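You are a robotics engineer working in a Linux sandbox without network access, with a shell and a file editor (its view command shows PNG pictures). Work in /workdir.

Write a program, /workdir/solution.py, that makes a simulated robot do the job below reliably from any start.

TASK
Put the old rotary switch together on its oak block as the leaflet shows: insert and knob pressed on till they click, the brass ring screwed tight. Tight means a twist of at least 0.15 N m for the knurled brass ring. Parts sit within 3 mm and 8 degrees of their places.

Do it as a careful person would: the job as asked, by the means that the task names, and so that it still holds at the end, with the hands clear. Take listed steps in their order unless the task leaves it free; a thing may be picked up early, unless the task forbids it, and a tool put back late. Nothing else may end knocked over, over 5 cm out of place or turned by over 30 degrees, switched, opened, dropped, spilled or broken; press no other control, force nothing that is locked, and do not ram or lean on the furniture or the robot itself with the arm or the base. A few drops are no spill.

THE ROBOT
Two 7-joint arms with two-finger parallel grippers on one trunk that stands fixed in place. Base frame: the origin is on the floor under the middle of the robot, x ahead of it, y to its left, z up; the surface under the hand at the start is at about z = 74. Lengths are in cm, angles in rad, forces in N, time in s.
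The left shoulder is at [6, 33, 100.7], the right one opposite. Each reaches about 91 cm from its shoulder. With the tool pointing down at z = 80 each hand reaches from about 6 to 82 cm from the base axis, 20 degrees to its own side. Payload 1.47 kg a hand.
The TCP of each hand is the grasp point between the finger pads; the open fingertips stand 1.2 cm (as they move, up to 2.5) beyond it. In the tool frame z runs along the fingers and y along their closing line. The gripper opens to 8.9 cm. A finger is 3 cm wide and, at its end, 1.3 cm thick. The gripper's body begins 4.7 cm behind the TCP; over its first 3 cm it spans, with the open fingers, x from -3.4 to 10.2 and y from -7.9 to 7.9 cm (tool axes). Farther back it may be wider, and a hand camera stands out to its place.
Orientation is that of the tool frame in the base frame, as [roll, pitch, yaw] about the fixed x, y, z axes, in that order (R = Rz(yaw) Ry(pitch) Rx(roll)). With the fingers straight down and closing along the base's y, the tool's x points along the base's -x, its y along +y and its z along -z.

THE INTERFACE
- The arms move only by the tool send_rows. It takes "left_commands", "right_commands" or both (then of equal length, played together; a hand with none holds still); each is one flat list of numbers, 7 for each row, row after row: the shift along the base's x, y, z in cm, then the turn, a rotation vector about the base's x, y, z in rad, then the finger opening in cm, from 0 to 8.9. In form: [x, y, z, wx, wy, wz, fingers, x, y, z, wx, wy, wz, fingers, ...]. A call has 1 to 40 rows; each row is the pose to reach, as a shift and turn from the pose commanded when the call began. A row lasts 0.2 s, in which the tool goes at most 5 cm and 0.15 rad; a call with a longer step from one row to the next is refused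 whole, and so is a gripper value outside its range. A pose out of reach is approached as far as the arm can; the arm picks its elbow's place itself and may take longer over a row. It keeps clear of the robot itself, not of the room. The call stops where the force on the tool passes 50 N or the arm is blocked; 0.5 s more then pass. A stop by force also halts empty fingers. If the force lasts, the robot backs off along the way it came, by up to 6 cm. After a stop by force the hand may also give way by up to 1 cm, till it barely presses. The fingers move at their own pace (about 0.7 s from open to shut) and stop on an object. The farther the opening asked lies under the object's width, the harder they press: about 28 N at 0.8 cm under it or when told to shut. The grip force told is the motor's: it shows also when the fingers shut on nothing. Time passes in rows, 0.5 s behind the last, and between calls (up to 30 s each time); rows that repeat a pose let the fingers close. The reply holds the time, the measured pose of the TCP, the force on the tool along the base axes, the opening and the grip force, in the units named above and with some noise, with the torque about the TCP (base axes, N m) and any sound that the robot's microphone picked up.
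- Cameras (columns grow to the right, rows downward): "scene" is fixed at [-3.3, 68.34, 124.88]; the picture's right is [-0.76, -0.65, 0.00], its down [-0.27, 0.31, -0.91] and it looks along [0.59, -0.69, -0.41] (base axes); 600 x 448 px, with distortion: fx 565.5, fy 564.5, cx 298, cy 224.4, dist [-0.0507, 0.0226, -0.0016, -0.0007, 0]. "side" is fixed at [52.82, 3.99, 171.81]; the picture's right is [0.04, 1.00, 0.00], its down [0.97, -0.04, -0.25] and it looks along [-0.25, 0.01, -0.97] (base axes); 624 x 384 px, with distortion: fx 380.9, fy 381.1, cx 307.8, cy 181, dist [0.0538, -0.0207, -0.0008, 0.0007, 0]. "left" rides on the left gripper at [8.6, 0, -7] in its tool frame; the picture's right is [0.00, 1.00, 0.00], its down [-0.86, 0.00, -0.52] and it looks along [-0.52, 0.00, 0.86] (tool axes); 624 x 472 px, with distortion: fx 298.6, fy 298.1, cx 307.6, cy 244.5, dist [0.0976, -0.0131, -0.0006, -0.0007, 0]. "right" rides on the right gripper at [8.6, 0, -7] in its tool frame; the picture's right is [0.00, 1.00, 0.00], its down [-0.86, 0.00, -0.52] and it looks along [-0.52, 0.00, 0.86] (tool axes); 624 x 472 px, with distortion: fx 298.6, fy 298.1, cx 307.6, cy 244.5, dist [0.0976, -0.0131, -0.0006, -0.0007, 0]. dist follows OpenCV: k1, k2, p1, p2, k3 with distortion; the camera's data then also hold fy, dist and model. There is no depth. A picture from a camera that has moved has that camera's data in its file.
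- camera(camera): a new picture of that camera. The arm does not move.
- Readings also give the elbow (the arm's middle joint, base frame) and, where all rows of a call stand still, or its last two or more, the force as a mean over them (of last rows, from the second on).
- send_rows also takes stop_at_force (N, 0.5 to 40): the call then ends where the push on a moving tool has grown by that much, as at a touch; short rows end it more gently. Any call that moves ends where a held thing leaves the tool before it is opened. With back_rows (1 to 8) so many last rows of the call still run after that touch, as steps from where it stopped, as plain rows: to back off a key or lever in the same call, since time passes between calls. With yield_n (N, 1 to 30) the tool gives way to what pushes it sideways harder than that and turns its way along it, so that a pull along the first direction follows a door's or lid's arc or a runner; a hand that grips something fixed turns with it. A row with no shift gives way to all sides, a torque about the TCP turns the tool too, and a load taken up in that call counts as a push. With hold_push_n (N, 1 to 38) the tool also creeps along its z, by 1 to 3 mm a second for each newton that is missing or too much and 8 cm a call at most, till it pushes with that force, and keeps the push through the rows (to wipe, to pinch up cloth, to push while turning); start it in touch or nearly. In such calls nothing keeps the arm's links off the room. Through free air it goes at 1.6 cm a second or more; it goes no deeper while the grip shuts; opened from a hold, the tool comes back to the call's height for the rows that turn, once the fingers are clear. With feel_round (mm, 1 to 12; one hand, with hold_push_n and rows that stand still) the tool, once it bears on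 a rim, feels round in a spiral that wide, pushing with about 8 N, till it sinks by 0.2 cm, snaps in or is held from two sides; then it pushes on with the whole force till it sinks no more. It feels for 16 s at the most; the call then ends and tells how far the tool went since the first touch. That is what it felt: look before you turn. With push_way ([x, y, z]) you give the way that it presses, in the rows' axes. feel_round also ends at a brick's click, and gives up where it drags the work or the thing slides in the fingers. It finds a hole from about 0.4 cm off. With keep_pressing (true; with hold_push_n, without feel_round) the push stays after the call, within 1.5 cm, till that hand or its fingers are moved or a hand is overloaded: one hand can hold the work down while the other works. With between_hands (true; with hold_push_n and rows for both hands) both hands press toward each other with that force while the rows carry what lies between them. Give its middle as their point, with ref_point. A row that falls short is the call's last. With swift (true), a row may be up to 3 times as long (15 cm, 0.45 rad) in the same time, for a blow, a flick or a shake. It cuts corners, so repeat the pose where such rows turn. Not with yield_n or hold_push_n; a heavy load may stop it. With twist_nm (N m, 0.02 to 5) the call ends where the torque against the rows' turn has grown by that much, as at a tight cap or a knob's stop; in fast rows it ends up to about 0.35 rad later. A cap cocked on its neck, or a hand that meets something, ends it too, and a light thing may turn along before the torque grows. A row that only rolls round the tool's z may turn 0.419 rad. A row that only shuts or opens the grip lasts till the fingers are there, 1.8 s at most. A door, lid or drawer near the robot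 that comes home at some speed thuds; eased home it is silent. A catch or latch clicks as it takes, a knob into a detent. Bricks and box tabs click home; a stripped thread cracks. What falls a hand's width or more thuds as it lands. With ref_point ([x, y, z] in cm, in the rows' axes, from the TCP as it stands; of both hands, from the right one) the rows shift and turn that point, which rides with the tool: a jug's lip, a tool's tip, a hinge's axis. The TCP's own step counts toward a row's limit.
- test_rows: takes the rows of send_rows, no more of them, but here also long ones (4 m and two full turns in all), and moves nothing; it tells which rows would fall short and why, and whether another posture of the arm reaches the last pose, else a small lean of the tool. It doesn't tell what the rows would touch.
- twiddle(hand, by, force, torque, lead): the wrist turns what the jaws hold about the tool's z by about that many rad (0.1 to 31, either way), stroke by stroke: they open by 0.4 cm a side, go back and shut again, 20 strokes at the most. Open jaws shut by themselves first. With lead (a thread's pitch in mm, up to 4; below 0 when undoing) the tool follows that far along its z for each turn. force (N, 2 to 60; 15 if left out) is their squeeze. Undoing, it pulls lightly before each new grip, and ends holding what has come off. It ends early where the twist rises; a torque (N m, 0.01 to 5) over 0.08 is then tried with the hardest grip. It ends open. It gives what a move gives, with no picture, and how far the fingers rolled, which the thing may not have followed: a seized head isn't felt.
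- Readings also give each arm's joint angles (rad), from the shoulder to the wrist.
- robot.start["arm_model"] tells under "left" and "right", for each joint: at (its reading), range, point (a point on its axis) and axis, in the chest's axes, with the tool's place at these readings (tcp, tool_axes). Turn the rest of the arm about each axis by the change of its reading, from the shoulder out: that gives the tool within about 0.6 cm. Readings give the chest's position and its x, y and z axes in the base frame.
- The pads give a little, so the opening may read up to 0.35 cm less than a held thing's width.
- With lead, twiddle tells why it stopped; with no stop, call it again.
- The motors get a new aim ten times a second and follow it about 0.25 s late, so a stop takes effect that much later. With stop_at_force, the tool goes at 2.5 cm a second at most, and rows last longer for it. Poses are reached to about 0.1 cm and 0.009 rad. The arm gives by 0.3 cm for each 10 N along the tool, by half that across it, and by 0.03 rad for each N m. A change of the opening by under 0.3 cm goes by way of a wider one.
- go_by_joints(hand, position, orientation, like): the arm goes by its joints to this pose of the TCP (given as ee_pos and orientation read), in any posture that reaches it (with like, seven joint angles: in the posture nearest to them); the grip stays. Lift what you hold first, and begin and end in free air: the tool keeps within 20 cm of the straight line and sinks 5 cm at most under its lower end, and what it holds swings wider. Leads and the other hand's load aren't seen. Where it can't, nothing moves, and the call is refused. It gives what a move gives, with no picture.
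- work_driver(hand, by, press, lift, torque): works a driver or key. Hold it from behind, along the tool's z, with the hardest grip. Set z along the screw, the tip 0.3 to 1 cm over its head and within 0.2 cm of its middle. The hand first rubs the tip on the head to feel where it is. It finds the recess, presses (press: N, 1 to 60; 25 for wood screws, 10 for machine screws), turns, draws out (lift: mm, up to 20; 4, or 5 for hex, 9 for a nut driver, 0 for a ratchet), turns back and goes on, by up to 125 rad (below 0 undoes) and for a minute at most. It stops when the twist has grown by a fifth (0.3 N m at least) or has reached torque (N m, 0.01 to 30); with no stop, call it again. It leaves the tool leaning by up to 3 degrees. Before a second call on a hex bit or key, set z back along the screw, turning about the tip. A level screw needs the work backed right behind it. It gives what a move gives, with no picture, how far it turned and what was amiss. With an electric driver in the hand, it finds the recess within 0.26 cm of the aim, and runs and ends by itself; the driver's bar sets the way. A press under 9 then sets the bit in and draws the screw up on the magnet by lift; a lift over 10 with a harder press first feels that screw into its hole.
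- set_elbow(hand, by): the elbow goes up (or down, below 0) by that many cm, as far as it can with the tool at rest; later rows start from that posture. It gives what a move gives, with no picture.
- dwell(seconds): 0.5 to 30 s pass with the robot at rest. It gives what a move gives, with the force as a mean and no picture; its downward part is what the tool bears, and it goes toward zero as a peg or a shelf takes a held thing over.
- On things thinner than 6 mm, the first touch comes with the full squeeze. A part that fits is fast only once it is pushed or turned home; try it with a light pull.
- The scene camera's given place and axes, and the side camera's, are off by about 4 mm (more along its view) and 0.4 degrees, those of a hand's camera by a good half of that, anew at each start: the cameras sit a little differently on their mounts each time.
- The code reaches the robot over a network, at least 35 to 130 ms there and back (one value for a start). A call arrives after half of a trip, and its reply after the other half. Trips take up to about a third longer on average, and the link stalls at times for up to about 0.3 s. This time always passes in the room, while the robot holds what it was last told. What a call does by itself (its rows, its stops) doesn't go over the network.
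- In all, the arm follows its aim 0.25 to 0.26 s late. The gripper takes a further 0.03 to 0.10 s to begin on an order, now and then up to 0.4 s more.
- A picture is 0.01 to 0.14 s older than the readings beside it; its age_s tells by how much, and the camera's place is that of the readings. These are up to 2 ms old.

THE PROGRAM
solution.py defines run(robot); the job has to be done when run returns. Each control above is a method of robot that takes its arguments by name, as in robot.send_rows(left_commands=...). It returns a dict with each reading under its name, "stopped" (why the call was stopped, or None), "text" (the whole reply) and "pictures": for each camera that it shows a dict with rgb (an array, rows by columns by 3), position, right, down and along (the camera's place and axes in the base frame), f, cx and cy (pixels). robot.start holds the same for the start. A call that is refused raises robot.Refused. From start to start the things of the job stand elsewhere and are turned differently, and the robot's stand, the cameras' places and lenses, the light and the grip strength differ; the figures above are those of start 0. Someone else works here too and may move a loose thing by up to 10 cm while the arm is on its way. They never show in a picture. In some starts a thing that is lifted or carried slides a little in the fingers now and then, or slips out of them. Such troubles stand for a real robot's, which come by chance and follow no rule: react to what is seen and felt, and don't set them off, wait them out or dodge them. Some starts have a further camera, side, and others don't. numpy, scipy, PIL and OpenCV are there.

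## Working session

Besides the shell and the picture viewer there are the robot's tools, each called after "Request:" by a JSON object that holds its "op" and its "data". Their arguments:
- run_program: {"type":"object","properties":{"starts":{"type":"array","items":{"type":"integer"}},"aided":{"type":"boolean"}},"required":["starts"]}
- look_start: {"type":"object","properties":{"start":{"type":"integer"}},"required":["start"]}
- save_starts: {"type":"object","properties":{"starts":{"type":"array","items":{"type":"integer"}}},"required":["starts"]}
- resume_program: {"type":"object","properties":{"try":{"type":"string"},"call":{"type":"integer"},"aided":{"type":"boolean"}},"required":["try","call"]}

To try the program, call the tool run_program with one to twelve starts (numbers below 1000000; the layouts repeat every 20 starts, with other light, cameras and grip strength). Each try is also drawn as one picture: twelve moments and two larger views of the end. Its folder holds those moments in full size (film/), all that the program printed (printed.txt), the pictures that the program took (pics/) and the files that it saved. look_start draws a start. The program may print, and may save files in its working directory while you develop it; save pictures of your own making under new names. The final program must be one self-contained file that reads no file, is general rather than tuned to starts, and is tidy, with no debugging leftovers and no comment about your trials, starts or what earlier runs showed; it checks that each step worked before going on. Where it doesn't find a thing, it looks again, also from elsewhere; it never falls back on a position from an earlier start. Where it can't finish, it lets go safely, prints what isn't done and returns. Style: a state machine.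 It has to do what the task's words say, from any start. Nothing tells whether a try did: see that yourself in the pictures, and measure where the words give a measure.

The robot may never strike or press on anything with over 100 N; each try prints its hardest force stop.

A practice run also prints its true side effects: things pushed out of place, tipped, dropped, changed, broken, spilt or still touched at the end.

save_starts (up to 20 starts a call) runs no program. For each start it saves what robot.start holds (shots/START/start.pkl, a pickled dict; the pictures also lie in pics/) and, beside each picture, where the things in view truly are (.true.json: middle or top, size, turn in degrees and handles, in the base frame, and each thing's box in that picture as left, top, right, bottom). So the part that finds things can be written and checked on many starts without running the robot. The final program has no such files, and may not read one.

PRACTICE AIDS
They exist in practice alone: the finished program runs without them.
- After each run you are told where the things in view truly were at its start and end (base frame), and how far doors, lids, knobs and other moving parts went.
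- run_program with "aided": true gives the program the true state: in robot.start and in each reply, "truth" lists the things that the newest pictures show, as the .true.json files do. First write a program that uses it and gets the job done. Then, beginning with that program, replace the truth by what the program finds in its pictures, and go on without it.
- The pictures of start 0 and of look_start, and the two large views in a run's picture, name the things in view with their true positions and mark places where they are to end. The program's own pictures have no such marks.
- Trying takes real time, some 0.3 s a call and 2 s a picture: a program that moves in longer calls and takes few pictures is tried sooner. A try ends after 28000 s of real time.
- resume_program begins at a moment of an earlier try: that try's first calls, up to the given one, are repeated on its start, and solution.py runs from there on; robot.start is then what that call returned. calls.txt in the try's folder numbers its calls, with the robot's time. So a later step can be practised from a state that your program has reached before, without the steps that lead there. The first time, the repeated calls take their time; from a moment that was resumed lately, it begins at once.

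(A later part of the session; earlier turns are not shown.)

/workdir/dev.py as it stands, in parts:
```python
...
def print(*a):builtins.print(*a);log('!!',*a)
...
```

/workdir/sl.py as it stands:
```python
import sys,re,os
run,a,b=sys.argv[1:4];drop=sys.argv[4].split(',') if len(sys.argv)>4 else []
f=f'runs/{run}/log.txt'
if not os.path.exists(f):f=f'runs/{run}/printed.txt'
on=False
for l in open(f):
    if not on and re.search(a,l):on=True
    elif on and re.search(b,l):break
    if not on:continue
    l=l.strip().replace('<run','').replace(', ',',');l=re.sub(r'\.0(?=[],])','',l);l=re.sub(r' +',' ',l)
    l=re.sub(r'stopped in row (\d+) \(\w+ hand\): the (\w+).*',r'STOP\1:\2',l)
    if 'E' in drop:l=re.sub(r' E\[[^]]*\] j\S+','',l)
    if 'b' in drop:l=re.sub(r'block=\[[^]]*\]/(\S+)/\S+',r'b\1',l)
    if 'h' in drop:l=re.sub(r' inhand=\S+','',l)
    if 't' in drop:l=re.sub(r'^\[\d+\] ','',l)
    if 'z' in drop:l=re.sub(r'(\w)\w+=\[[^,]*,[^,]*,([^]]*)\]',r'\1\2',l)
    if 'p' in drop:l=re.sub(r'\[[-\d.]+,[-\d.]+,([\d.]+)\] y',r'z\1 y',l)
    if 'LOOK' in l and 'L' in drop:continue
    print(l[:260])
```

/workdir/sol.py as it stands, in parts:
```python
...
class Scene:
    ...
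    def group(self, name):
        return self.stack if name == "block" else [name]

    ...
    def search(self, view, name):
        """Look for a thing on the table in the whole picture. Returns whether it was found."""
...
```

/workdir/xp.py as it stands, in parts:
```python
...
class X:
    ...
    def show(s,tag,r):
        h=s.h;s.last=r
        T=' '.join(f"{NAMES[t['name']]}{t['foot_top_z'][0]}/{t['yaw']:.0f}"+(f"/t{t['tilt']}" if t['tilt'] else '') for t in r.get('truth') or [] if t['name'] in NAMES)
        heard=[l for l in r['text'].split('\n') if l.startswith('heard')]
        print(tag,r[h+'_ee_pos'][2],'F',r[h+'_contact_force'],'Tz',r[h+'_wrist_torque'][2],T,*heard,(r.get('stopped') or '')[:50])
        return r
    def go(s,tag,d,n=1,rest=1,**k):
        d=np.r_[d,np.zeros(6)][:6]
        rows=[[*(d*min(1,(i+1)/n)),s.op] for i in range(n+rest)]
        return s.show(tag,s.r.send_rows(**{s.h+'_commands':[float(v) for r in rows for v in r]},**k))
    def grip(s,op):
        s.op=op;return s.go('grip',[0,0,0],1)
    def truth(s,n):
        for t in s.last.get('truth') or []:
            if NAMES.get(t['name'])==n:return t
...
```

```bash
cd /workdir && cat > al.py <<'EOF'
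import sys,re,glob,numpy as np
from collections import defaultdict
D=defaultdict(list)
for pat in sys.argv[1:]:
  for f in sorted(glob.glob(f'runs/{pat}*/log.txt')):
    st=None
    for l in open(f):
        if l.startswith('=='):
            p=l.split();st=p[2] if p[1]=='ALIGN' else None;k=0
        elif st and 'SEE follow block True' in l and 'err=' in l:
            e=eval(re.search(r'err=(\[.*?\])',l).group(1));D[st,k].append(e[:2]);k+=1
for key in sorted(D):
    a=np.array(D[key]);n=np.linalg.norm(a,axis=1);print(key,len(a),'rms',np.sqrt((n**2).mean()).round(3),'max',n.max().round(2))
EOF
python al.py 016 017 018 019 020
```

```text
('cover', 0) 4 rms 0.07 max 0.11
('cover', 1) 4 rms 0.066 max 0.11
('insert', 0) 12 rms 0.043 max 0.08
('insert', 1) 12 rms 0.068 max 0.13
('knob', 0) 4 rms 0.078 max 0.09
('knob', 1) 4 rms 0.068 max 0.1
('ring', 0) 4 rms 0.05 max 0.07
('ring', 1) 4 rms 0.046 max 0.06
```

```bash
cd /workdir && for s in 020_start9 020_start14; do python sl.py $s '== TIGHTEN' '== LOCATE knob' E,L,t,b,z,p | grep -v "SEE\|FIT" | sed -e 's/roll<tighten//; s/F\[[^,]*,[^,]*,/F/' | cut -c1-120; done
```

```text
== TIGHTEN screw clicks 1 turns 5.75
l roll<grip_ring z81.33 y-87 F-0.5] Tz-0.02 o3.9 b-141 i76/38/0 r78.7/-45/0
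l move<grip_ring z81.55 y-87 F-0.2] Tz-0.01 o3.9 b-141 i76/38/0 r78.7/-45/0
l grip<grip_ring z81.55 y-87 F0] Tz0.0 o2.51 b-141 i76/38/0 r78.7/-45/0
l press<tighten z81.22 y-87 F19.3] Tz-0.02 o2.51 b-141 i76/38/0 r78.7/-43/0
l  z81.21 y-90 F21.9] Tz0.05 o2.51 b-141 i76/37/0 r78.7/-46/0
l  z81.21 y-94 F23.3] Tz0.02 o2.51 b-141 i76/37/0 r78.7/-49/0
l  z81.21 y-97 F22.8] Tz0.01 o2.51 b-141 i76/37/0 r78.7/-53/0
l  z81.23 y-103 F22.5] Tz0.04 o2.51 b-141 i76/37/0 r78.7/-58/0
l  z81.22 y-109 F21.6] Tz0.07 o2.51 b-141 i76/37/0 r78.7/-64/0
l  z81.22 y-115 F22.1] Tz0.03 o2.51 b-141 i76/37/0 r78.7/-70/0
l  z81.22 y-120 F21] Tz0.04 o2.51 b-141 i76/37/0 r78.7/-75/0
l  z81.21 y-126 F22.5] Tz0.13 o2.51 b-142 i76/37/0 r78.7/-81/0
l  z81.22 y-132 F23.1] Tz0.17 o2.51 b-142 i76/37/0 r78.7/-87/0
l  z81.22 y-137 F24] Tz0.08 o2.51 b-142 i76/37/0 r78.7/-93/0
l  z81.22 y-143 F22.3] Tz0.11 o2.51 b-142 i76/36/0 r78.7/-98/0
l  z81.22 y-149 F23] Tz0.13 o2.51 b-142 i76/36/0 r78.7/-104/0
l  z81.21 y-155 F22.2] Tz0.07 o2.51 b-142 i76/36/0 r78.7/-110/0
l  z81.21 y-160 F22] Tz0.15 o2.51 b-142 i76/36/0 r78.7/-115/0
l  z81.21 y-166 F23.4] Tz0.13 o2.51 b-142 i76/36/0 r78.7/-121/0
l  z81.21 y-172 F24] Tz0.19 o2.51 b-142 i76/36/0 r78.7/-127/0
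l  z81.21 y-177 F24] Tz0.2 o2.51 b-142 i76/36/0 r78.7/-132/0
l  z81.21 y177 F21.6] Tz0.19 o2.51 b-143 i76/36/0 r78.7/-138/0
l  z81.21 y171 F24] Tz0.2 o2.51 b-143 i76/36/0 r78.7/-144/0
l  z81.21 y166 F20.8] Tz0.2 o2.51 b-143 i76/36/0 r78.7/-149/0
l  z81.21 y160 F20.6] Tz0.2 o2.51 b-143 i76/36/0 r78.7/-155/0
l  z81.21 y154 F23.4] Tz0.19 o2.51 b-143 i76/35/0 r78.7/-161/0
l  z81.21 y148 F22.3] Tz0.25 o2.51 b-143 i76/35/0 r78.7/-166/0
l  z81.22 y143 F22.4] Tz0.31 o2.51 b-143 i76/35/0 r78.7/-172/0
l press<tighten z81.22 y142 F3.1] Tz0.02 o2.51 b-144 i76/35/0 r78.7/-172/0
l grip<tighten z81.06 y142 F2.3] Tz0.0 o3.88 b-144 i76/35/0 r78.7/-173/0
l move<rise z86.02 y142 F-0.2] Tz0.02 o3.88 b-144 i76/35/0 r78.7/-173/0
== TIGHTEN screw clicks 1 turns 5.75
l swing<travel z86.03 y-99 F-0.7] Tz0.0 o3.88 b-144 i76/35/0 r78.7/-173/0
l move<grip_ring z81.61 y-99 F0.1] Tz-0.01 o3.88 b-144 i76/35/0 r78.7/-173/0
l move<grip_ring z81.62 y-99 F0.6] Tz-0.02 o3.88 b-144 i76/35/0 r78.7/-173/0
l grip<grip_ring z81.65 y-99 F-0.1] Tz-0.02 o2.54 b-144 i76/35/0 r78.7/-172/0
l press<tighten z81.23 y-99 F18.2] Tz0.06 o2.54 b-144 i76/34/0 r78.7/-173/0
l  z81.2 y-102 F21.8] Tz0.2 o2.54 b-145 i76/33/0 r78.7/-175/0
l  z81.21 y-105 F21.5] Tz0.32 o2.54 b-145 i76/33/0 r78.7/-178/0
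l  z81.23 y-108 F22.8] Tz0.37 o2.56 b-146 i76/33/0 r78.7/-179/0
l press<tighten z81.22 y-109 F2.8] Tz0.06 o2.56 b-146 i76/32/0 r78.7/-180/0
l grip<tighten z81.13 y-109 F3.4] Tz0.01 o3.86 b-145 i76/33/0 r78.7/-179/0
l move<rise z85.99 y-110 F0.2] Tz-0.01 o3.86 b-145 i76/33/0 r78.7/-179/0
== TIGHTEN screw clicks 1 turns 5.75
r roll<grip_ring z81.47 y-76 F0.2] Tz-0.05 o3.88 b-1 i76/-0/0 r78.7/57/0
r move<grip_ring z81.63 y-76 F0.5] Tz-0.01 o3.88 b-1 i76/-0/0 r78.7/57/0
r grip<grip_ring z81.65 y-76 F0.1] Tz-0.04 o2.51 b-1 i76/-0/0 r78.7/57/0
r press<tighten z81.22 y-76 F21.4] Tz0.02 o2.51 b-1 i76/-0/0 r78.7/59/0
r  z81.22 y-80 F20.9] Tz0.05 o2.51 b-1 i76/-0/0 r78.7/55/0
r  z81.22 y-83 F20.8] Tz0.04 o2.51 b-1 i76/-0/0 r78.7/52/0
r  z81.22 y-86 F23.6] Tz-0.02 o2.51 b-1 i76/-0/0 r78.7/49/0
r  z81.22 y-92 F23.3] Tz0.03 o2.51 b-1 i76/-0/0 r78.7/43/0
r  z81.21 y-98 F22.1] Tz0.07 o2.51 b-1 i76/-0/0 r78.7/37/0
r  z81.21 y-103 F22.1] Tz0.06 o2.51 b-1 i76/-0/0 r78.7/32/0
r  z81.21 y-109 F22.9] Tz0.04 o2.51 b-1 i76/-0/0 r78.7/26/0
r  z81.2 y-115 F22.3] Tz0.04 o2.51 b-1 i76/-0/0 r78.7/20/0
r  z81.2 y-121 F21.6] Tz0.01 o2.51 b-1 i76/-0/0 r78.7/14/0
r  z81.2 y-126 F22.1] Tz0.09 o2.51 b-1 i76/-0/0 r78.7/9/0
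r  z81.19 y-132 F22.5] Tz0.06 o2.51 b-1 i76/-0/0 r78.7/3/0
r  z81.19 y-138 F22.5] Tz0.08 o2.51 b-1 i76/-0/0 r78.7/-3/0
r  z81.19 y-143 F24.1] Tz0.05 o2.51 b-1 i76/-0/0 r78.7/-8/0
r  z81.19 y-149 F20.8] Tz0.06 o2.51 b-1 i76/-0/0 r78.7/-14/0
r  z81.19 y-155 F22.6] Tz0.08 o2.51 b-1 i76/-0/0 r78.7/-20/0
r  z81.19 y-160 F20.1] Tz0.11 o2.51 b-1 i76/-0/0 r78.7/-26/0
r  z81.19 y-166 F23.9] Tz0.13 o2.51 b-1 i76/-0/0 r78.7/-31/0
r  z81.2 y-172 F20.3] Tz0.27 o2.51 b-1 i76/-1/0 r78.7/-37/0
r  z81.2 y-177 F23.5] Tz0.21 o2.51 b-2 i76/-1/0 r78.7/-42/0
r  z81.2 y177 F18.7] Tz0.26 o2.51 b-2 i76/-1/0 r78.7/-48/0
r  z81.2 y171 F21.6] Tz0.26 o2.51 b-2 i76/-1/0 r78.7/-54/0
r  z81.19 y166 F21.3] Tz0.24 o2.51 b-2 i76/-2/0 r78.7/-60/0
r  z81.19 y160 F22.3] Tz0.28 o2.51 b-2 i76/-2/0 r78.7/-65/0
r  z81.19 y154 F22.4] Tz0.24 o2.51 b-3 i76/-2/0 r78.7/-71/0
r press<tighten z81.21 y153 F0.7] Tz0.02 o2.51 b-3 i76/-2/0 r78.7/-71/0
r grip<tighten z81.18 y153 F0.4] Tz0.03 o3.85 b-3 i76/-2/0 r78.7/-71/0
r move<rise z85.87 y153 F-0.7] Tz0.0 o3.85 b-3 i76/-2/0 r78.7/-71/0
== TIGHTEN screw clicks 1 turns 5.75
r swing<travel z86.02 y-87 F-0.6] Tz-0.03 o3.85 b-3 i76/-2/0 r78.7/-71/0
r move<grip_ring z81.7 y-87 F-0.2] Tz0.0 o3.85 b-3 i76/-2/0 r78.7/-71/0
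r move<grip_ring z81.62 y-87 F-0.4] Tz-0.01 o3.85 b-3 i76/-2/0 r78.7/-71/0
r grip<grip_ring z81.64 y-87 F0.3] Tz0.0 o2.53 b-3 i76/-2/0 r78.7/-71/0
r press<tighten z81.21 y-87 F20.1] Tz0.0 o2.53 b-3 i76/-3/0 r78.7/-72/0
r  z81.21 y-90 F20.5] Tz0.21 o2.53 b-3 i76/-3/0 r78.7/-74/0
r  z81.21 y-94 F23.3] Tz0.16 o2.53 b-3 i76/-3/0 r78.7/-78/0
r  z81.21 y-97 F21.3] Tz0.18 o2.53 b-3 i76/-3/0 r78.7/-81/0
r  z81.21 y-103 F21.2] Tz0.24 o2.53 b-3 i76/-3/0 r78.7/-87/0
r  z81.18 y-108 F24.3] Tz0.23 o2.53 b-5 i76/-4/0 r78.7/-92/0
r  z81.18 y-114 F23.5] Tz0.26 o2.53 b-5 i76/-5/0 r78.7/-98/0
r  z81.19 y-120 F23.1] Tz0.3 o2.53 b-7 i76/-6/0 r78.7/-103/0
r press<tighten z81.21 y-120 F1.1] Tz-0.03 o2.53 b-7 i76/-7/0 r78.7/-104/0
r grip<tighten z81.21 y-120 F-0.3] Tz-0.02 o3.86 b-7 i76/-7/0 r78.7/-104/0
r move<rise z86.04 y-120 F0.7] Tz0.02 o3.86 b-7 i76/-7/0 r78.7/-104/0
```

```bash
cd /workdir && grep -n -B2 -A7 "== TIGHTEN" runs/020_start3/log.txt | head -14 | cut -c1-230; awk '$2>262 && $2<280' runs/020_start3/calls.txt
```

```text
276-  [270] l grip<screw [47.16, -5.79, 81.42] y113 F[0.9, -0.4, 0.0] Tz-0.01 o3.87 E[22, 23, 124] j-0.3 block=[47.17, -5.71, 74.0]/-16/0 insert=[47.2, -5.8, 76.0]/-17/0 ring=[47.2, -5.8, 78.7]/106/0 
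277-== SCREW screw clicks 1 turns 5.75
278:== TIGHTEN screw clicks 1 turns 5.75
279-  [272] l roll<grip_ring [47.17, -5.82, 81.45] y-102 F[0.8, -0.9, 0.6] Tz0.0 o3.87 E[19, 19, 124] j2.1 block=[47.17, -5.71, 74.0]/-16/0 insert=[47.2, -5.8, 76.0]/-17/0 ring=[47.2, -5.8, 78.7]/106/0 
280-  LOOK v036 grip_ring<tighten
281-  SEE follow block True [0.93] <[47.2, -5.75, 74.0] -15.1>  err=[0.03, -0.03, 0.0]/1
282-  FIT grip_ring ring 1.0 <[47.2, -5.7, 78.78] -18.5>
283-  [274] l move<grip_ring [47.18, -5.73, 81.65] y-103 F[-0.1, 0.6, 0.1] Tz-0.02 o3.87 E[18, 19, 124] j2.1 block=[47.17, -5.71, 74.0]/-16/0 insert=[47.2, -5.8, 76.0]/-17/0 ring=[47.2, -5.8, 78.7]/106/0 
284-  [275] l grip<grip_ring [47.21, -5.71, 81.64] y-103 F[0.6, 0.8, -0.2] Tz0.0 o2.62 E[19, 19, 124] j2.0 block=[47.17, -5.71, 74.0]/-16/0 insert=[47.2, -5.8, 76.0]/-17/0 ring=[47.2, -5.8, 78.7]/106/0 
285-  [277] l press<tighten [47.27, -5.9, 81.23] y-103 F[-5.8, 6.4, 18.8] Tz-0.02 o2.62 E[19, 19, 124] j2.1 block=[47.27, -5.81, 74.0]/-16/0 insert=[47.3, -5.9, 76.0]/-17/0 ring=[47.3, -5.9, 78.7]/106/0 
--
315-  [319] l grip<tighten [47.24, -5.73, 81.05] y104 F[-0.2, -0.3, 0.1] Tz0.03 o3.82 E[23, 23, 123] j-0.4 block=[47.11, -5.57, 74.0]/-18/0 insert=[47.1, -5.6, 76.0]/-20/0 ring=[47.1, -5.6, 78.7]/-34/0 
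316-  [321] l move<rise [47.14, -5.71, 86.0] y104 F[-0.5, 0.1, -0.6] Tz-0.01 o3.82 E[21, 25, 125] j-0.4 block=[47.11, -5.57, 74.0]/-18/0 insert=[47.1, -5.6, 76.0]/-20/0 ring=[47.1, -5.6, 78.7]/-34/0 
317:== TIGHTEN screw clicks 1 turns 5.75
151 262.7 s send_rows
152 262.8 s camera
153 264.5 s send_rows
154 265.9 s send_rows
155 268.6 s send_rows
156 269.8 s send_rows
157 272.2 s send_rows
158 272.3 s camera
159 274.1 s send_rows
160 275.3 s send_rows
161 276.9 s send_rows
162 278.4 s send_rows
163 279.8 s send_rows
```

```bash
cd /workdir && cat > xq.py <<'EOF'
from scipy.spatial.transform import Rotation as Rot
def brace(x,robot):
    b=x.truth('B');a=np.radians(b['yaw']);u=np.array([np.cos(a),np.sin(a),0]);v=np.array([-u[1],u[0],0]);U=np.array([0,0,1.])
    o=np.r_[b['centre'][:2],74]-4.3*u
    z=-np.cos(.45)*U+np.sin(.45)*v;R=np.c_[u,np.cross(z,u),z]
    tip=o+10.3*u-5.0*v+1.1*U;p=tip-2.43*z
    y=X(robot,'right',0);y.grip(0)
    e=Rot.from_matrix(R).as_euler('xyz').tolist()
    y.show('gj',robot.go_by_joints(hand='right',position=(p-14*v+14*U).tolist(),orientation=e))
    y.go('in',np.r_[12*v-8*U],5);y.go('in',np.r_[-6*U],10,stop_at_force=4);y.go('in',np.r_[2*v],10,stop_at_force=4)
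    y.go('touch',np.r_[1.5*v],25,stop_at_force=2)
    return y
def reading(x,tag,a):
    r=x.r.send_rows(left_commands=[float(v) for k in (1,1,1,1,1,1) for v in (0,0,0,0,0,a*k,x.op)],hold_push_n=2)
    x.last=r;R=x.truth('R')['yaw'];I=x.truth('I')['yaw'];B=x.truth('B')['yaw']
    print(tag,'z',r['left_ee_pos'][2],'F',r['left_contact_force'],'Tz',r['left_wrist_torque'][2],'RF',r['right_contact_force'],'B',B,'I',I,'R-I',(R-I+180)%360-180,'C-I',(x.truth('C')['yaw']-I+180)%360-180,*[l for l in r['text'].split('\n') if l.startswith('heard')])
    return r['left_wrist_torque'][2]
EOF
cat xp.py xq.py > solution.py; cat >> solution.py <<'EOF'
def run(robot):
    x=X(robot,'left',0)
    y=brace(x,robot)
    for k in range(4):
        for i in range(6):
            if reading(x,'t',-0.13)>0.4:return
        x.grip(3.9);x.go('back',[0,0,81.6-x.last['left_ee_pos'][2],0,0,0.78],7);x.grip(0)
EOF
```

```text
(no output)
```

Request:
{"op": "resume_program", "data": {"try": "020_start3", "call": 160, "aided": true}}

```text
start 3: the program ran to its end; ended at 354 s after 42 calls; force stops 0; side effects: switch ring is still touched; picture: runs/029_start3/film.png
truly, at the start (base frame, cm): oak switch block middle [51.4, -7.1, 75.5], turned -14.0 degrees; round switch cover middle [56.9, 6.7, 75.3], turned 157.0 degrees; porcelain switch insert middle [58.6, 24.4, 76.4], turned 143.0 degrees; knurled brass ring middle [31.3, 29.7, 74.4], turned -167.0 degrees; cream wing knob middle [37.6, -15.4, 75.2], turned -56.0 degrees; porcelain fuse cap middle [54.0, 59.0, 75.6], turned 90.0 degrees; two-hole fuse cover middle [40.0, 56.0, 75.8], turned -8.0 degrees; switch leaflet middle [75.4, 7.6, 87.3], turned -88.0 degrees
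truly, at the end (base frame, cm): oak switch block middle [51.5, -6.3, 75.5], turned -18.0 degrees; round switch cover middle [47.5, -5.0, 77.4], turned -3.0 degrees; porcelain switch insert middle [47.5, -5.0, 78.5], turned -20.0 degrees; knurled brass ring middle [47.5, -5.0, 79.2], turned -8.0 degrees; cream wing knob middle [37.6, -15.4, 75.2], turned -56.0 degrees; switch leaflet middle [75.4, 7.6, 87.3], turned -88.0 degrees; oil can middle [90.0, -36.9, 83.3], turned -100.0 degrees
59 F [-1.0, 0.4, 0.0] Tz 0.03 B74.0/-14 C76.0/1 I76.0/-16 R78.7/61 K74.0/-56 
t z 81.58 F [-0.2, 0.0, 2.8] Tz 0.0 RF [-0.1, 0.8, 0.2] B -14.0 I -16.0 R-I 70.0 C-I 17.0
t z 81.58 F [-0.6, 0.3, 2.9] Tz 0.0 RF [-0.1, 0.7, 0.0] B -14.0 I -16.0 R-I 62.0 C-I 17.0
t z 81.58 F [-0.2, 1.2, 1.7] Tz 0.01 RF [-0.1, -0.3, -0.4] B -14.0 I -16.0 R-I 55.0 C-I 17.0
t z 81.58 F [-1.1, 0.4, 2.7] Tz 0.02 RF [0.3, 0.0, 0.3] B -14.0 I -16.0 R-I 47.0 C-I 17.0
t z 81.58 F [-0.3, 0.9, 2.2] Tz 0.01 RF [0.0, 0.0, 0.5] B -14.0 I -16.0 R-I 40.0 C-I 17.0
t z 81.57 F [-1.0, 0.9, 2.6] Tz 0.03 RF [0.4, -0.1, 0.8] B -14.0 I -16.0 R-I 33.0 C-I 17.0
grip 81.54 F [-0.1, 0.0, 0.4] Tz 0.0 B74.0/-14 C76.0/1 I76.0/-16 R78.7/17 K74.0/-56 
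back 81.61 F [0.8, 0.2, -0.1] Tz 0.01 B74.0/-14 C76.0/1 I76.0/-16 R78.7/17 K74.0/-56 
grip 81.62 F [-0.9, 0.4, 0.6] Tz 0.0 B74.0/-14 C76.0/1 I76.0/-16 R78.7/17 K74.0/-56 
t z 81.6 F [-0.2, 2.0, 2.0] Tz 0.11 RF [-0.5, -1.4, -0.3] B -15.0 I -17.0 R-I 27.0 C-I 17.0
t z 81.6 F [-1.4, -0.8, 2.8] Tz 0.06 RF [0.3, -0.5, -0.1] B -15.0 I -17.0 R-I 25.0 C-I 17.0
t z 81.59 F [-0.7, 1.0, 2.2] Tz 0.08 RF [0.5, 0.1, 0.4] B -15.0 I -17.0 R-I 25.0 C-I 17.0
t z 81.61 F [-0.9, 2.3, 1.9] Tz 0.11 RF [-0.9, -0.6, 0.1] B -15.0 I -17.0 R-I 20.0 C-I 17.0
t z 81.61 F [-1.0, 3.1, 3.1] Tz 0.14 RF [-0.6, -2.1, -0.4] B -16.0 I -17.0 R-I 15.0 C-I 16.0
t z 81.57 F [0.4, 1.1, -0.3] Tz 0.21 RF [0.6, -2.0, 0.3] B -16.0 I -18.0 R-I 13.0 C-I 17.0
grip 81.46 F [-0.1, 0.2, -0.4] Tz 0.0 B74.0/-15 C76.0/0 I76.0/-17 R78.7/-5 K74.0/-56 
back 81.6 F [-0.7, 0.3, 1.0] Tz 0.03 B74.0/-15 C76.0/0 I76.0/-17 R78.7/-5 K74.0/-56 
grip 81.61 F [-0.8, -0.1, -1.0] Tz -0.03 B74.0/-15 C76.0/0 I76.0/-17 R78.7/-4 K74.0/-56 
t z 81.6 F [-1.1, 0.7, 3.1] Tz 0.17 RF [-0.1, -1.4, -0.7] B -16.0 I -18.0 R-I 12.0 C-I 17.0
t z 81.58 F [-0.1, 2.9, 1.7] Tz 0.3 RF [-1.6, -3.2, 0.4] B -18.0 I -20.0 R-I 12.0 C-I 17.0
t z 81.58 F [-2.2, 3.5, 2.6] Tz 0.22 RF [0.5, -2.3, -0.4] B -18.0 I -19.0 R-I 11.0 C-I 16.0
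t z 81.59 F [-1.6, 1.0, 0.4] Tz 0.15 RF [0.2, -1.1, 0.4] B -18.0 I -20.0 R-I 12.0 C-I 17.0
t z 81.57 F [-1.4, 0.6, 2.5] Tz 0.09 RF [-0.7, -0.8, 0.0] B -18.0 I -20.0 R-I 12.0 C-I 17.0
t z 81.56 F [0.7, 2.7, 1.1] Tz 0.18 RF [-0.3, -2.9, -1.1] B -19.0 I -21.0 R-I 12.0 C-I 17.0
grip 81.57 F [0.0, 0.4, -0.9] Tz -0.01 B74.0/-18 C76.0/-3 I76.0/-20 R78.7/-8 K74.0/-56 
back 81.55 F [2.1, 0.2, -0.4] Tz -0.05 B74.0/-18 C76.0/-3 I76.0/-20 R78.7/-8 K74.0/-56 
grip 81.6 F [2.3, -0.5, 1.1] Tz 0.01 B74.0/-18 C76.0/-3 I76.0/-20 R78.7/-8 K74.0/-56
```

```bash
cd /workdir && cat $(ls -d runs/* | tail -1)/printed.txt | cut -c1-220 | sed -n '1,20p'
```

```text
start 81.56 F [0.7, 0.1, 0.4] Tz -0.01 B74.0/-15 C76.0/0 I76.0/-17 R78.7/105 K74.0/-56 
start 104.99 F [-0.1, -0.1, -0.4] Tz 0.01 B74.0/-15 C76.0/0 I76.0/-17 R78.7/105 K74.0/-56 
grip 104.99 F [-0.2, -0.7, 0.4] Tz 0.0 B74.0/-15 C76.0/0 I76.0/-17 R78.7/105 K74.0/-56 
gj 91.2 F [0.1, 0.6, -0.4] Tz 0.0 B74.0/-15 C76.0/0 I76.0/-17 R78.7/105 K74.0/-56 
in 83.26 F [-0.1, -0.5, -0.2] Tz 0.01 B74.0/-15 C76.0/0 I76.0/-17 R78.7/105 K74.0/-56 
in 77.4 F [-0.3, -0.2, -0.9] Tz 0.01 B74.0/-15 C76.0/0 I76.0/-17 R78.7/105 K74.0/-56 
in 77.29 F [-0.2, 0.6, -0.4] Tz 0.01 B74.0/-15 C76.0/0 I76.0/-17 R78.7/105 K74.0/-56 
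touch 77.28 F [-0.6, -0.9, 0.2] Tz -0.01 B74.0/-14 C76.0/1 I76.0/-16 R78.7/105 K74.0/-56 stopped in row 26 (right hand): the force on the t
t z 81.56 F [-0.6, 0.7, 2.8] Tz -0.01 RF [0.1, 0.4, 0.5] B -14.0 I -16.0 R-I 114.0 C-I 17.0
t z 81.55 F [-1.8, 1.0, 1.7] Tz 0.03 RF [0.4, 0.2, 0.5] B -14.0 I -16.0 R-I 106.0 C-I 17.0
t z 81.55 F [-1.1, 0.3, 3.1] Tz -0.01 RF [-0.7, 0.2, 0.2] B -14.0 I -16.0 R-I 99.0 C-I 17.0
t z 81.55 F [0.4, 1.2, 2.1] Tz 0.03 RF [0.6, 0.0, 0.3] B -14.0 I -16.0 R-I 92.0 C-I 17.0
t z 81.55 F [-0.4, 1.3, 3.1] Tz 0.01 RF [-0.2, 0.6, 0.2] B -14.0 I -16.0 R-I 84.0 C-I 17.0
t z 81.54 F [0.6, 1.5, 3.1] Tz 0.02 RF [0.2, -0.1, -0.3] B -14.0 I -16.0 R-I 77.0 C-I 17.0
grip 81.48 F [0.5, -0.2, 0.9] Tz 0.03 B74.0/-14 C76.0/1 I76.0/-16 R78.7/61 K74.0/-56 
back 81.59 F [0.4, 0.0, -0.5] Tz -0.01 B74.0/-14 C76.0/1 I76.0/-16 R78.7/61 K74.0/-56 
grip 81.59 F [-1.0, 0.4, 0.0] Tz 0.03 B74.0/-14 C76.0/1 I76.0/-16 R78.7/61 K74.0/-56 
t z 81.58 F [-0.2, 0.0, 2.8] Tz 0.0 RF [-0.1, 0.8, 0.2] B -14.0 I -16.0 R-I 70.0 C-I 17.0
t z 81.58 F [-0.6, 0.3, 2.9] Tz 0.0 RF [-0.1, 0.7, 0.0] B -14.0 I -16.0 R-I 62.0 C-I 17.0
t z 81.58 F [-0.2, 1.2, 1.7] Tz 0.01 RF [-0.1, -0.3, -0.4] B -14.0 I -16.0 R-I 55.0 C-I 17.0
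```

```bash
cd /workdir && for s in 020_start3 019_start1; do python sl.py $s '== TIGHTEN' '== LOCATE knob' E,L,t,b,z,p | grep -v "SEE\|FIT" | sed -e 's/roll<tighten//; s/F\[[^,]*,[^,]*,/F/; s/ o[0-9.]* / /' | cut -c1-120; done
```

```text
== TIGHTEN screw clicks 1 turns 5.75
l roll<grip_ring z81.45 y-102 F0.6] Tz0.0 b-16 i76/-17/0 r78.7/106/0
l move<grip_ring z81.65 y-103 F0.1] Tz-0.02 b-16 i76/-17/0 r78.7/106/0
l grip<grip_ring z81.64 y-103 F-0.2] Tz0.0 b-16 i76/-17/0 r78.7/106/0
l press<tighten z81.23 y-103 F18.8] Tz-0.02 b-16 i76/-17/0 r78.7/106/0
l  z81.22 y-106 F21.1] Tz-0.01 b-16 i76/-17/0 r78.7/103/0
l  z81.22 y-110 F21.3] Tz0.01 b-16 i76/-17/0 r78.7/99/0
l  z81.22 y-113 F22.3] Tz0.02 b-16 i76/-17/0 r78.7/96/0
l  z81.22 y-119 F21.9] Tz0.04 b-16 i76/-17/0 r78.7/90/0
l  z81.22 y-124 F21.2] Tz0.02 b-16 i76/-17/0 r78.7/85/0
l  z81.2 y-130 F21.2] Tz0.06 b-16 i76/-17/0 r78.7/79/0
l  z81.19 y-136 F21.9] Tz0.05 b-16 i76/-17/0 r78.7/73/0
l  z81.19 y-142 F21.7] Tz0.06 b-16 i76/-17/0 r78.7/67/0
l  z81.19 y-147 F21.2] Tz0.06 b-16 i76/-17/0 r78.7/61/0
l  z81.19 y-153 F22.1] Tz0.06 b-16 i76/-17/0 r78.7/56/0
l  z81.19 y-159 F21.1] Tz0.05 b-16 i76/-17/0 r78.7/50/0
l  z81.2 y-164 F21.8] Tz0.06 b-16 i76/-17/0 r78.7/44/0
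l  z81.19 y-170 F23.2] Tz0.1 b-16 i76/-17/0 r78.7/39/0
l  z81.19 y-176 F20.8] Tz0.07 b-16 i76/-17/0 r78.7/33/0
l  z81.19 y178 F22.2] Tz0.12 b-16 i76/-17/0 r78.7/27/0
l  z81.19 y173 F20.8] Tz0.13 b-16 i76/-17/0 r78.7/22/0
l  z81.2 y167 F21.6] Tz0.21 b-16 i76/-18/0 r78.7/16/0
l  z81.19 y161 F21.6] Tz0.2 b-16 i76/-18/0 r78.7/10/0
l  z81.19 y156 F21] Tz0.19 b-16 i76/-18/0 r78.7/5/0
l  z81.2 y150 F23.1] Tz0.21 b-16 i76/-18/0 r78.7/-1/0
l  z81.2 y144 F21.4] Tz0.18 b-16 i76/-18/0 r78.7/-7/0
l  z81.2 y138 F21.2] Tz0.19 b-17 i76/-18/0 r78.7/-12/0
l  z81.2 y133 F23.1] Tz0.26 b-17 i76/-18/0 r78.7/-18/0
l  z81.2 y127 F19.7] Tz0.26 b-17 i76/-19/0 r78.7/-23/0
l  z81.2 y122 F22.7] Tz0.23 b-17 i76/-19/0 r78.7/-28/0
l  z81.21 y115 F22.5] Tz0.24 b-18 i76/-19/0 r78.7/-32/0
l  z81.21 y109 F22.6] Tz0.18 b-18 i76/-19/0 r78.7/-33/0
l  z81.2 y104 F21.8] Tz0.22 b-18 i76/-19/0 r78.7/-33/0
l press<tighten z81.21 y104 F2.4] Tz-0.04 b-18 i76/-20/0 r78.7/-34/0
l grip<tighten z81.05 y104 F0.1] Tz0.03 b-18 i76/-20/0 r78.7/-34/0
l move<rise z86 y104 F-0.6] Tz-0.01 b-18 i76/-20/0 r78.7/-34/0
== TIGHTEN screw clicks 1 turns 5.75
l swing<travel z86.02 y175 F0.5] Tz0.03 b-18 i76/-20/0 r78.7/-34/0
l swing<travel z86 y-114 F0.3] Tz0.01 b-18 i76/-20/0 r78.7/-34/0
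l move<grip_ring z81.7 y-114 F0.6] Tz-0.01 b-18 i76/-20/0 r78.7/-34/0
l move<grip_ring z81.59 y-114 F0.4] Tz-0.01 b-18 i76/-20/0 r78.7/-34/0
l grip<grip_ring z81.61 y-114 F0.8] Tz-0.01 b-18 i76/-20/0 r78.7/-34/0
l press<tighten z81.21 y-114 F18.9] Tz0.04 b-18 i76/-20/0 r78.7/-34/0
l  z81.2 y-117 F22.1] Tz0.21 b-19 i76/-20/0 r78.7/-36/0
l  z81.21 y-121 F20.9] Tz0.24 b-20 i76/-22/0 r78.7/-39/0
l  z81.21 y-124 F22.4] Tz0.27 b-20 i76/-22/0 r78.7/-42/0
l  z81.19 y-130 F21.9] Tz0.32 b-22 i76/-24/0 r78.7/-47/0
l press<tighten z81.22 y-130 F1.5] Tz-0.01 b-23 i76/-24/0 r78.7/-48/0
l grip<tighten z81.1 y-130 F0.1] Tz0.01 b-23 i76/-24/0 r78.7/-48/0
l move<rise z86.03 y-130 F0.3] Tz-0.01 b-23 i76/-24/0 r78.7/-48/0
== TIGHTEN screw clicks 1 turned 5.35
r grip<over_ring z81.45 y-16 F0.1] Tz0.01 b-29 i76/-29/0 r78.8/71/0
r roll<over_ring z81.45 y-16 F0.4] Tz0.03 b-29 i76/-29/0 r78.8/71/0
r move<over_ring z81.47 y-16 F0] Tz0.04 b-29 i76/-29/0 r78.8/71/0
r move<tighten z80.93 y-16 F-0.2] Tz-0.01 b-29 i76/-29/0 r78.8/71/0
r grip<grip_ring z81.25 y-16 F6.8] Tz0.01 b-29 i76/-29/0 r78.8/71/0
r tighten<<module> z81.23 y-16 F17.3] Tz-0.02 b-29 i76/-29/0 r78.8/71/0
r  z81.22 y-25 F17] Tz0.04 b-29 i76/-29/0 r78.8/62/0
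r  z81.22 y-33 F17] Tz0.02 b-29 i76/-29/0 r78.8/53/0
r  z81.21 y-42 F18.5] Tz0.0 b-30 i76/-30/0 r78.8/45/0
r  z81.21 y-50 F19.1] Tz0.03 b-30 i76/-30/0 r78.8/36/0
r  z81.21 y-59 F18.2] Tz0.06 b-30 i76/-30/0 r78.8/28/0
r  z81.21 y-68 F18.9] Tz0.05 b-30 i76/-30/0 r78.8/19/0
r  z81.2 y-76 F17.8] Tz0.06 b-30 i76/-30/0 r78.8/11/0
r  z81.2 y-84 F16] Tz0.07 b-30 i76/-30/0 r78.8/2/0
r  z81.19 y-93 F17.3] Tz0.11 b-30 i76/-30/0 r78.7/-7/0
r  z81.19 y-102 F19.4] Tz0.09 b-30 i76/-30/0 r78.7/-15/0
r  z81.19 y-110 F17.5] Tz0.06 b-30 i76/-30/0 r78.7/-24/0
r  z81.19 y-119 F18] Tz0.09 b-30 i76/-30/0 r78.7/-32/0
r  z81.2 y-128 F16.6] Tz0.11 b-30 i76/-30/0 r78.7/-41/0
r  z81.19 y-136 F19.2] Tz0.09 b-30 i76/-30/0 r78.7/-49/0
r  z81.19 y-145 F19.1] Tz0.08 b-30 i76/-30/0 r78.7/-58/0
r  z81.18 y-153 F16.9] Tz0.07 b-30 i76/-31/0 r78.7/-67/0
r  z81.18 y-162 F18.7] Tz0.1 b-31 i76/-31/0 r78.7/-75/0
r  z81.18 y-170 F17.2] Tz0.15 b-31 i76/-31/0 r78.7/-84/0
r  z81.19 y-179 F17.2] Tz0.12 b-31 i76/-31/0 r78.7/-92/0
r  z81.19 y173 F20] Tz0.14 b-31 i76/-31/0 r78.7/-101/0
r  z81.19 y164 F17.4] Tz0.11 b-31 i76/-31/0 r78.7/-110/0
r  z81.19 y155 F17.5] Tz0.06 b-31 i76/-31/0 r78.7/-118/0
r  z81.19 y147 F19.9] Tz0.09 b-31 i76/-31/0 r78.7/-126/0
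r  z81.19 y138 F18.1] Tz0.05 b-31 i76/-31/0 r78.7/-135/0
r  z81.19 y129 F19.1] Tz0.12 b-31 i76/-31/0 r78.7/-144/0
r  z81.19 y121 F18] Tz0.07 b-31 i76/-31/0 r78.7/-153/0
r  z81.21 y112 F18.8] Tz0.14 b-31 i76/-31/0 r78.7/-161/0
r  z81.21 y104 F18.4] Tz0.11 b-31 i76/-31/0 r78.7/-169/0
r grip<tighten z81.19 y104 F-0.5] Tz0.02 b-31 i76/-31/0 r78.7/-169/0
r grip<over_ring z81.2 y104 F0.3] Tz-0.01 b-31 i76/-31/0 r78.7/-169/0
r roll<over_ring z80.35 y-16 F3.1] Tz-0.02 b26 i76/26/0 r78.7/-107/0
r move<over_ring z80.93 y-16 F9.1] Tz0.0 b26 i76/26/0 r78.7/-106/0 | STOP3:force
!! screw,tighten: the ring is not between the fingers
== RECOVER screw clicks 1 turned 5.35
r grip<recover z80.97 y-16 F-0.5] Tz0.0 b26 i76/26/0 r78.7/-106/0
r move<rise z86.65 y-16 F0.3] Tz0.0 b26 i76/26/0 r78.7/-106/0
== LOCATE screw clicks 1 turned 5.35
== SCREW screw clicks 1 turned 5.35
r grip<over_ring z86.65 y-16 F0.3] Tz-0.02 b26 i76/26/0 r78.7/-106/0
r swing<travel z86.03 y-16 F0.4] Tz-0.01 b26 i76/26/0 r78.7/-106/0
r move<over_ring z81.45 y-16 F0.1] Tz-0.01 b26 i76/26/0 r78.7/-106/0
== TIGHTEN screw clicks 1 turned 5.35
r grip<over_ring z81.46 y-16 F-1] Tz0.0 b26 i76/26/0 r78.7/-106/0
r roll<over_ring z81.46 y-16 F-0.3] Tz-0.01 b26 i76/26/0 r78.7/-106/0
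r move<over_ring z81.46 y-16 F0.9] Tz-0.03 b26 i76/26/0 r78.7/-106/0
r move<tighten z80.93 y-16 F0.7] Tz0.0 b26 i76/26/0 r78.7/-106/0
r grip<grip_ring z81.24 y-16 F9.2] Tz0.04 b26 i76/26/0 r78.7/-106/0
r tighten<<module> z81.2 y-16 F16.9] Tz-0.01 b26 i76/26/0 r78.7/-106/0
r  z81.2 y-24 F18.9] Tz0.13 b26 i76/26/0 r78.7/-115/0
r  z81.19 y-33 F15.7] Tz0.13 b26 i76/26/0 r78.7/-123/0
r  z81.19 y-41 F17.7] Tz0.17 b26 i76/26/0 r78.7/-132/0
r  z81.21 y-50 F18.2] Tz0.21 b26 i76/26/0 r78.7/-136/0
r  z81.19 y-59 F17.1] Tz0.1 b26 i76/26/0 r78.7/-139/0
r  z81.21 y-67 F17.4] Tz0.18 b24 i76/24/0 r78.7/-143/0
r  z81.21 y-76 F17.8] Tz0.23 b24 i76/24/0 r78.7/-150/0
r  z81.21 y-84 F18] Tz0.24 b24 i76/24/0 r78.7/-157/0
r  z81.19 y-93 F18] Tz0.27 b20 i76/20/0 r78.7/-166/0
r  z81.2 y-101 F17.1] Tz0.27 b17 i76/17/0 r78.7/-174/0
r  z81.2 y-110 F18.9] Tz0.22 b15 i76/15/0 r78.7/178/0
r  z81.2 y-118 F17.4] Tz0.32 b9 i76/9/0 r78.7/169/0
r  z81.2 y-127 F18.4] Tz0.26 b4 i76/4/0 r78.7/161/0
r  z81.19 y-135 F18.4] Tz0.3 b-2 i76/-2/0 r78.7/153/0
r grip<tighten z81.18 y-135 F0.4] Tz-0.01 b-2 i76/-2/0 r78.7/153/0
r move<rise z86.43 y-136 F0] Tz0.0 b-2 i76/-2/0 r78.7/153/0
```

```bash
cd /workdir && cat >> xq.py <<'EOF'
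def reading(x,tag,a,P=2,n=1,rest=3):
    r=x.r.send_rows(left_commands=[float(v) for k in range(1,n+rest+1) for v in (0,0,0,0,0,a*min(1,k/n),x.op)],hold_push_n=P)
    x.last=r;R=x.truth('R')['yaw'];I=x.truth('I')['yaw'];B=x.truth('B')['yaw']
    print(tag,'z',r['left_ee_pos'][2],'y',round(np.degrees(r['left_orientation'][2])),'Fz',r['left_contact_force'][2],'Tz',r['left_wrist_torque'][2],'o',r['left_opening'],'B',B,'R-I',(R-I+180)%360-180,*[l for l in r['text'].split('\n') if l.startswith('heard')])
    return r['left_wrist_torque'][2]
def regrip(x,a,z=81.7):
    reading(x,'ease',0,1);x.grip(3.9);x.go('back',[0,0,z-x.last['left_ee_pos'][2],0,0,a],7);x.grip(0)
EOF
cat xp.py xq.py > solution.py; cat >> solution.py <<'EOF'
def run(robot):
    x=X(robot,'left',0)
    reading(x,'run',-1.35,3,5)
    regrip(x,1.0)
    reading(x,'press',0,12)
    for i in range(12):reading(x,'t',-0.07,12)
    regrip(x,0.7)
    reading(x,'press',0,14)
    for i in range(6):reading(x,'t',-0.05,14)
EOF
```

```text
(no output)
```

Request:
{"op": "resume_program", "data": {"try": "020_start3", "call": 160, "aided": true}}

```text
start 3: the program ran to its end; ended at 317 s after 29 calls; force stops 0; side effects: switch ring is still touched; picture: runs/030_start3/film.png
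truly, at the start (base frame, cm): oak switch block middle [51.4, -7.1, 75.5], turned -14.0 degrees; round switch cover middle [56.9, 6.7, 75.3], turned 157.0 degrees; porcelain switch insert middle [58.6, 24.4, 76.4], turned 143.0 degrees; knurled brass ring middle [31.3, 29.7, 74.4], turned -167.0 degrees; cream wing knob middle [37.6, -15.4, 75.2], turned -56.0 degrees; porcelain fuse cap middle [54.0, 59.0, 75.6], turned 90.0 degrees; two-hole fuse cover middle [40.0, 56.0, 75.8], turned -8.0 degrees; switch leaflet middle [75.4, 7.6, 87.3], turned -88.0 degrees
truly, at the end (base frame, cm): oak switch block middle [51.5, -7.1, 75.5], turned -16.0 degrees; round switch cover middle [47.4, -5.9, 77.4], turned -2.0 degrees; porcelain switch insert middle [47.4, -5.9, 78.5], turned -18.0 degrees; knurled brass ring middle [47.4, -5.9, 79.2], turned -2.0 degrees; cream wing knob middle [37.6, -15.4, 75.2], turned -56.0 degrees; switch leaflet middle [75.4, 7.6, 87.3], turned -88.0 degrees
start 81.56 F [0.7, 0.1, 0.4] Tz -0.01 B74.0/-15 C76.0/0 I76.0/-17 R78.7/105 K74.0/-56 
run z 81.57 y 0 Fz 3.5 Tz 0.02 o 2.61 B -15.0 R-I 45.0
ease z 81.56 y 0 Fz 0.6 Tz 0.02 o 2.61 B -15.0 R-I 45.0
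grip 81.56 F [-0.5, -0.2, -0.3] Tz 0.01 B74.0/-15 C76.0/0 I76.0/-17 R78.7/28 K74.0/-56 
back 81.69 F [0.7, 0.2, 0.2] Tz 0.01 B74.0/-15 C76.0/0 I76.0/-17 R78.7/28 K74.0/-56 
grip 81.7 F [-0.2, -0.4, 0.2] Tz -0.03 B74.0/-15 C76.0/0 I76.0/-17 R78.7/28 K74.0/-56 
press z 81.7 y 57 Fz 11.5 Tz -0.01 o 2.58 B -15.0 R-I 45.0
t z 81.68 y 53 Fz 12.7 Tz 0.02 o 2.58 B -15.0 R-I 41.0
t z 81.67 y 49 Fz 12.4 Tz 0.05 o 2.58 B -15.0 R-I 37.0
t z 81.67 y 45 Fz 10.9 Tz 0.08 o 2.58 B -15.0 R-I 34.0
t z 81.61 y 41 Fz 11.9 Tz 0.04 o 2.58 B -15.0 R-I 32.0
t z 81.54 y 37 Fz 12.7 Tz 0.04 o 2.56 B -15.0 R-I 32.0
t z 81.48 y 33 Fz 13.0 Tz -0.06 o 2.56 B -15.0 R-I 32.0
t z 81.43 y 29 Fz 12.2 Tz 0.03 o 2.52 B -15.0 R-I 30.0
t z 81.4 y 25 Fz 11.7 Tz 0.06 o 2.52 B -15.0 R-I 28.0
t z 81.38 y 22 Fz 11.6 Tz 0.1 o 2.52 B -15.0 R-I 25.0
t z 81.36 y 17 Fz 11.8 Tz 0.14 o 2.52 B -15.0 R-I 22.0
t z 81.35 y 13 Fz 11.7 Tz 0.19 o 2.52 B -15.0 R-I 18.0
t z 81.31 y 10 Fz 12.3 Tz 0.19 o 2.58 B -15.0 R-I 16.0
ease z 81.28 y 9 Fz 1.2 Tz 0.03 o 2.58 B -16.0 R-I 17.0
grip 81.15 F [0.2, 0.0, -0.1] Tz 0.01 B74.0/-16 C76.0/-1 I76.0/-18 R78.7/-2 K74.0/-56 
back 81.75 F [0.2, -0.1, 0.3] Tz -0.01 B74.0/-16 C76.0/-1 I76.0/-18 R78.7/-2 K74.0/-56 
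grip 81.76 F [-0.6, 1.3, 0.6] Tz 0.0 B74.0/-16 C76.0/-1 I76.0/-18 R78.7/-1 K74.0/-56 
press z 81.74 y 49 Fz 14.9 Tz -0.01 o 2.57 B -16.0 R-I 17.0
t z 81.68 y 46 Fz 14.2 Tz -0.01 o 2.5 B -16.0 R-I 17.0
t z 81.59 y 43 Fz 14.1 Tz 0.01 o 2.5 B -16.0 R-I 17.0
t z 81.53 y 41 Fz 12.9 Tz 0.17 o 2.5 B -16.0 R-I 16.0
t z 81.46 y 38 Fz 14.7 Tz 0.2 o 2.55 B -16.0 R-I 16.0
t z 81.38 y 35 Fz 13.9 Tz 0.15 o 2.55 B -16.0 R-I 16.0
t z 81.31 y 32 Fz 13.6 Tz 0.11 o 2.59 B -16.0 R-I 16.0
```

```bash
cd /workdir && cat xp.py xq.py > solution.py; cat >> solution.py <<'EOF'
def run(robot):
    x=X(robot,'left',0)
    reading(x,'run',-1.35,3,5)
    regrip(x,1.3,81.6)
    reading(x,'press',0,22)
    for i in range(11):reading(x,'t',-0.1,22)
    for P in (18,14,10,6,3):reading(x,'less',0,P)
    regrip(x,0.7,81.6)
    for i in range(8):reading(x,'undo',0.05,10)
    regrip(x,0.1,81.6)
    for i in range(8):reading(x,'t',-0.05,10)
EOF
```

```text
(no output)
```

Request:
{"op": "resume_program", "data": {"try": "020_start3", "call": 160, "aided": true}}

```text
start 3: the program ran to its end; ended at 342 s after 46 calls; force stops 0; side effects: switch ring is still touched; picture: runs/031_start3/film.png
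truly, at the start (base frame, cm): oak switch block middle [51.4, -7.1, 75.5], turned -14.0 degrees; round switch cover middle [56.9, 6.7, 75.3], turned 157.0 degrees; porcelain switch insert middle [58.6, 24.4, 76.4], turned 143.0 degrees; knurled brass ring middle [31.3, 29.7, 74.4], turned -167.0 degrees; cream wing knob middle [37.6, -15.4, 75.2], turned -56.0 degrees; porcelain fuse cap middle [54.0, 59.0, 75.6], turned 90.0 degrees; two-hole fuse cover middle [40.0, 56.0, 75.8], turned -8.0 degrees; switch leaflet middle [75.4, 7.6, 87.3], turned -88.0 degrees
truly, at the end (base frame, cm): oak switch block middle [51.5, -7.2, 75.5], turned -18.0 degrees; round switch cover middle [47.5, -5.8, 77.4], turned -6.0 degrees; porcelain switch insert middle [47.4, -5.8, 78.5], turned -20.0 degrees; knurled brass ring middle [47.4, -5.8, 79.2], turned -32.0 degrees; cream wing knob middle [37.6, -15.4, 75.2], turned -56.0 degrees; switch leaflet middle [75.4, 7.6, 87.3], turned -88.0 degrees
1.24 y 74 Fz 17.4 Tz 0.01 o 2.51 B -15.0 R-I 46.0
t z 81.22 y 69 Fz 21.1 Tz 0.06 o 2.51 B -15.0 R-I 41.0
t z 81.22 y 63 Fz 22.4 Tz 0.08 o 2.51 B -15.0 R-I 35.0
t z 81.23 y 58 Fz 21.2 Tz 0.15 o 2.51 B -15.0 R-I 30.0
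t z 81.23 y 52 Fz 21.2 Tz 0.14 o 2.51 B -16.0 R-I 24.0
t z 81.2 y 46 Fz 22.5 Tz 0.17 o 2.51 B -16.0 R-I 19.0
t z 81.2 y 40 Fz 23.1 Tz 0.15 o 2.51 B -16.0 R-I 14.0
t z 81.2 y 35 Fz 22.1 Tz 0.18 o 2.51 B -16.0 R-I 9.0
t z 81.2 y 29 Fz 21.5 Tz 0.18 o 2.51 B -16.0 R-I 3.0
t z 81.23 y 23 Fz 22.0 Tz 0.19 o 2.51 B -17.0 R-I -2.0
t z 81.23 y 17 Fz 21.8 Tz 0.23 o 2.51 B -17.0 R-I -7.0
t z 81.23 y 12 Fz 22.4 Tz 0.22 o 2.51 B -17.0 R-I -12.0
less z 81.23 y 11 Fz 17.2 Tz 0.14 o 2.51 B -17.0 R-I -12.0
less z 81.23 y 11 Fz 14.1 Tz 0.1 o 2.51 B -17.0 R-I -12.0
less z 81.23 y 11 Fz 9.4 Tz 0.02 o 2.51 B -17.0 R-I -12.0
less z 81.21 y 11 Fz 5.6 Tz -0.05 o 2.51 B -17.0 R-I -12.0
less z 81.19 y 11 Fz 2.9 Tz -0.04 o 2.51 B -17.0 R-I -12.0
ease z 81.21 y 11 Fz 2.4 Tz -0.05 o 2.51 B -17.0 R-I -12.0
grip 81.07 F [-0.6, 0.6, 0.2] Tz 0.04 B74.0/-17 C76.0/-5 I76.0/-19 R78.7/-31 K74.0/-56 
back 81.68 F [0.7, 0.1, 0.0] Tz 0.04 B74.0/-17 C76.0/-5 I76.0/-19 R78.7/-31 K74.0/-56 
grip 81.73 F [0.3, -0.5, 0.4] Tz 0.01 B74.0/-18 C76.0/-5 I76.0/-19 R78.7/-31 K74.0/-56 
undo z 81.7 y 54 Fz 10.9 Tz -0.2 o 2.58 B -16.0 R-I -13.0
undo z 81.66 y 57 Fz 9.1 Tz -0.16 o 2.6 B -16.0 R-I -12.0
undo z 81.63 y 59 Fz 9.8 Tz -0.18 o 2.6 B -16.0 R-I -12.0
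undo z 81.58 y 62 Fz 10.1 Tz -0.13 o 2.6 B -16.0 R-I -12.0
undo z 81.53 y 65 Fz 9.2 Tz -0.11 o 2.6 B -16.0 R-I -12.0
undo z 81.48 y 68 Fz 8.6 Tz -0.07 o 2.57 B -16.0 R-I -12.0
undo z 81.44 y 71 Fz 9.7 Tz 0.01 o 2.57 B -16.0 R-I -12.0
undo z 81.39 y 74 Fz 9.5 Tz -0.02 o 2.53 B -16.0 R-I -12.0
ease z 81.41 y 74 Fz 1.6 Tz -0.04 o 2.53 B -15.0 R-I -12.0
grip 81.41 F [1.0, 0.6, -0.2] Tz 0.01 B74.0/-15 C76.0/-3 I76.0/-17 R78.7/-29 K74.0/-56 
back 81.55 F [-1.3, -0.8, -0.2] Tz 0.0 B74.0/-15 C76.0/-3 I76.0/-17 R78.7/-29 K74.0/-56 
grip 81.57 F [0.2, -1.1, 0.5] Tz -0.06 B74.0/-15 C76.0/-3 I76.0/-17 R78.7/-29 K74.0/-56 
t z 81.55 y 77 Fz 11.5 Tz 0.04 o 2.52 B -16.0 R-I -12.0
t z 81.5 y 75 Fz 9.7 Tz 0.15 o 2.52 B -16.0 R-I -11.0
t z 81.47 y 72 Fz 8.8 Tz 0.23 o 2.52 B -16.0 R-I -12.0
t z 81.45 y 69 Fz 10.9 Tz 0.23 o 2.56 B -18.0 R-I -12.0
t z 81.41 y 66 Fz 11.6 Tz 0.15 o 2.56 B -18.0 R-I -12.0
t z 81.37 y 63 Fz 10.5 Tz 0.19 o 2.59 B -18.0 R-I -12.0
t z 81.32 y 60 Fz 9.7 Tz 0.13 o 2.59 B -18.0 R-I -12.0
t z 81.29 y 57 Fz 9.3 Tz 0.16 o 2.59 B -18.0 R-I -12.0
```

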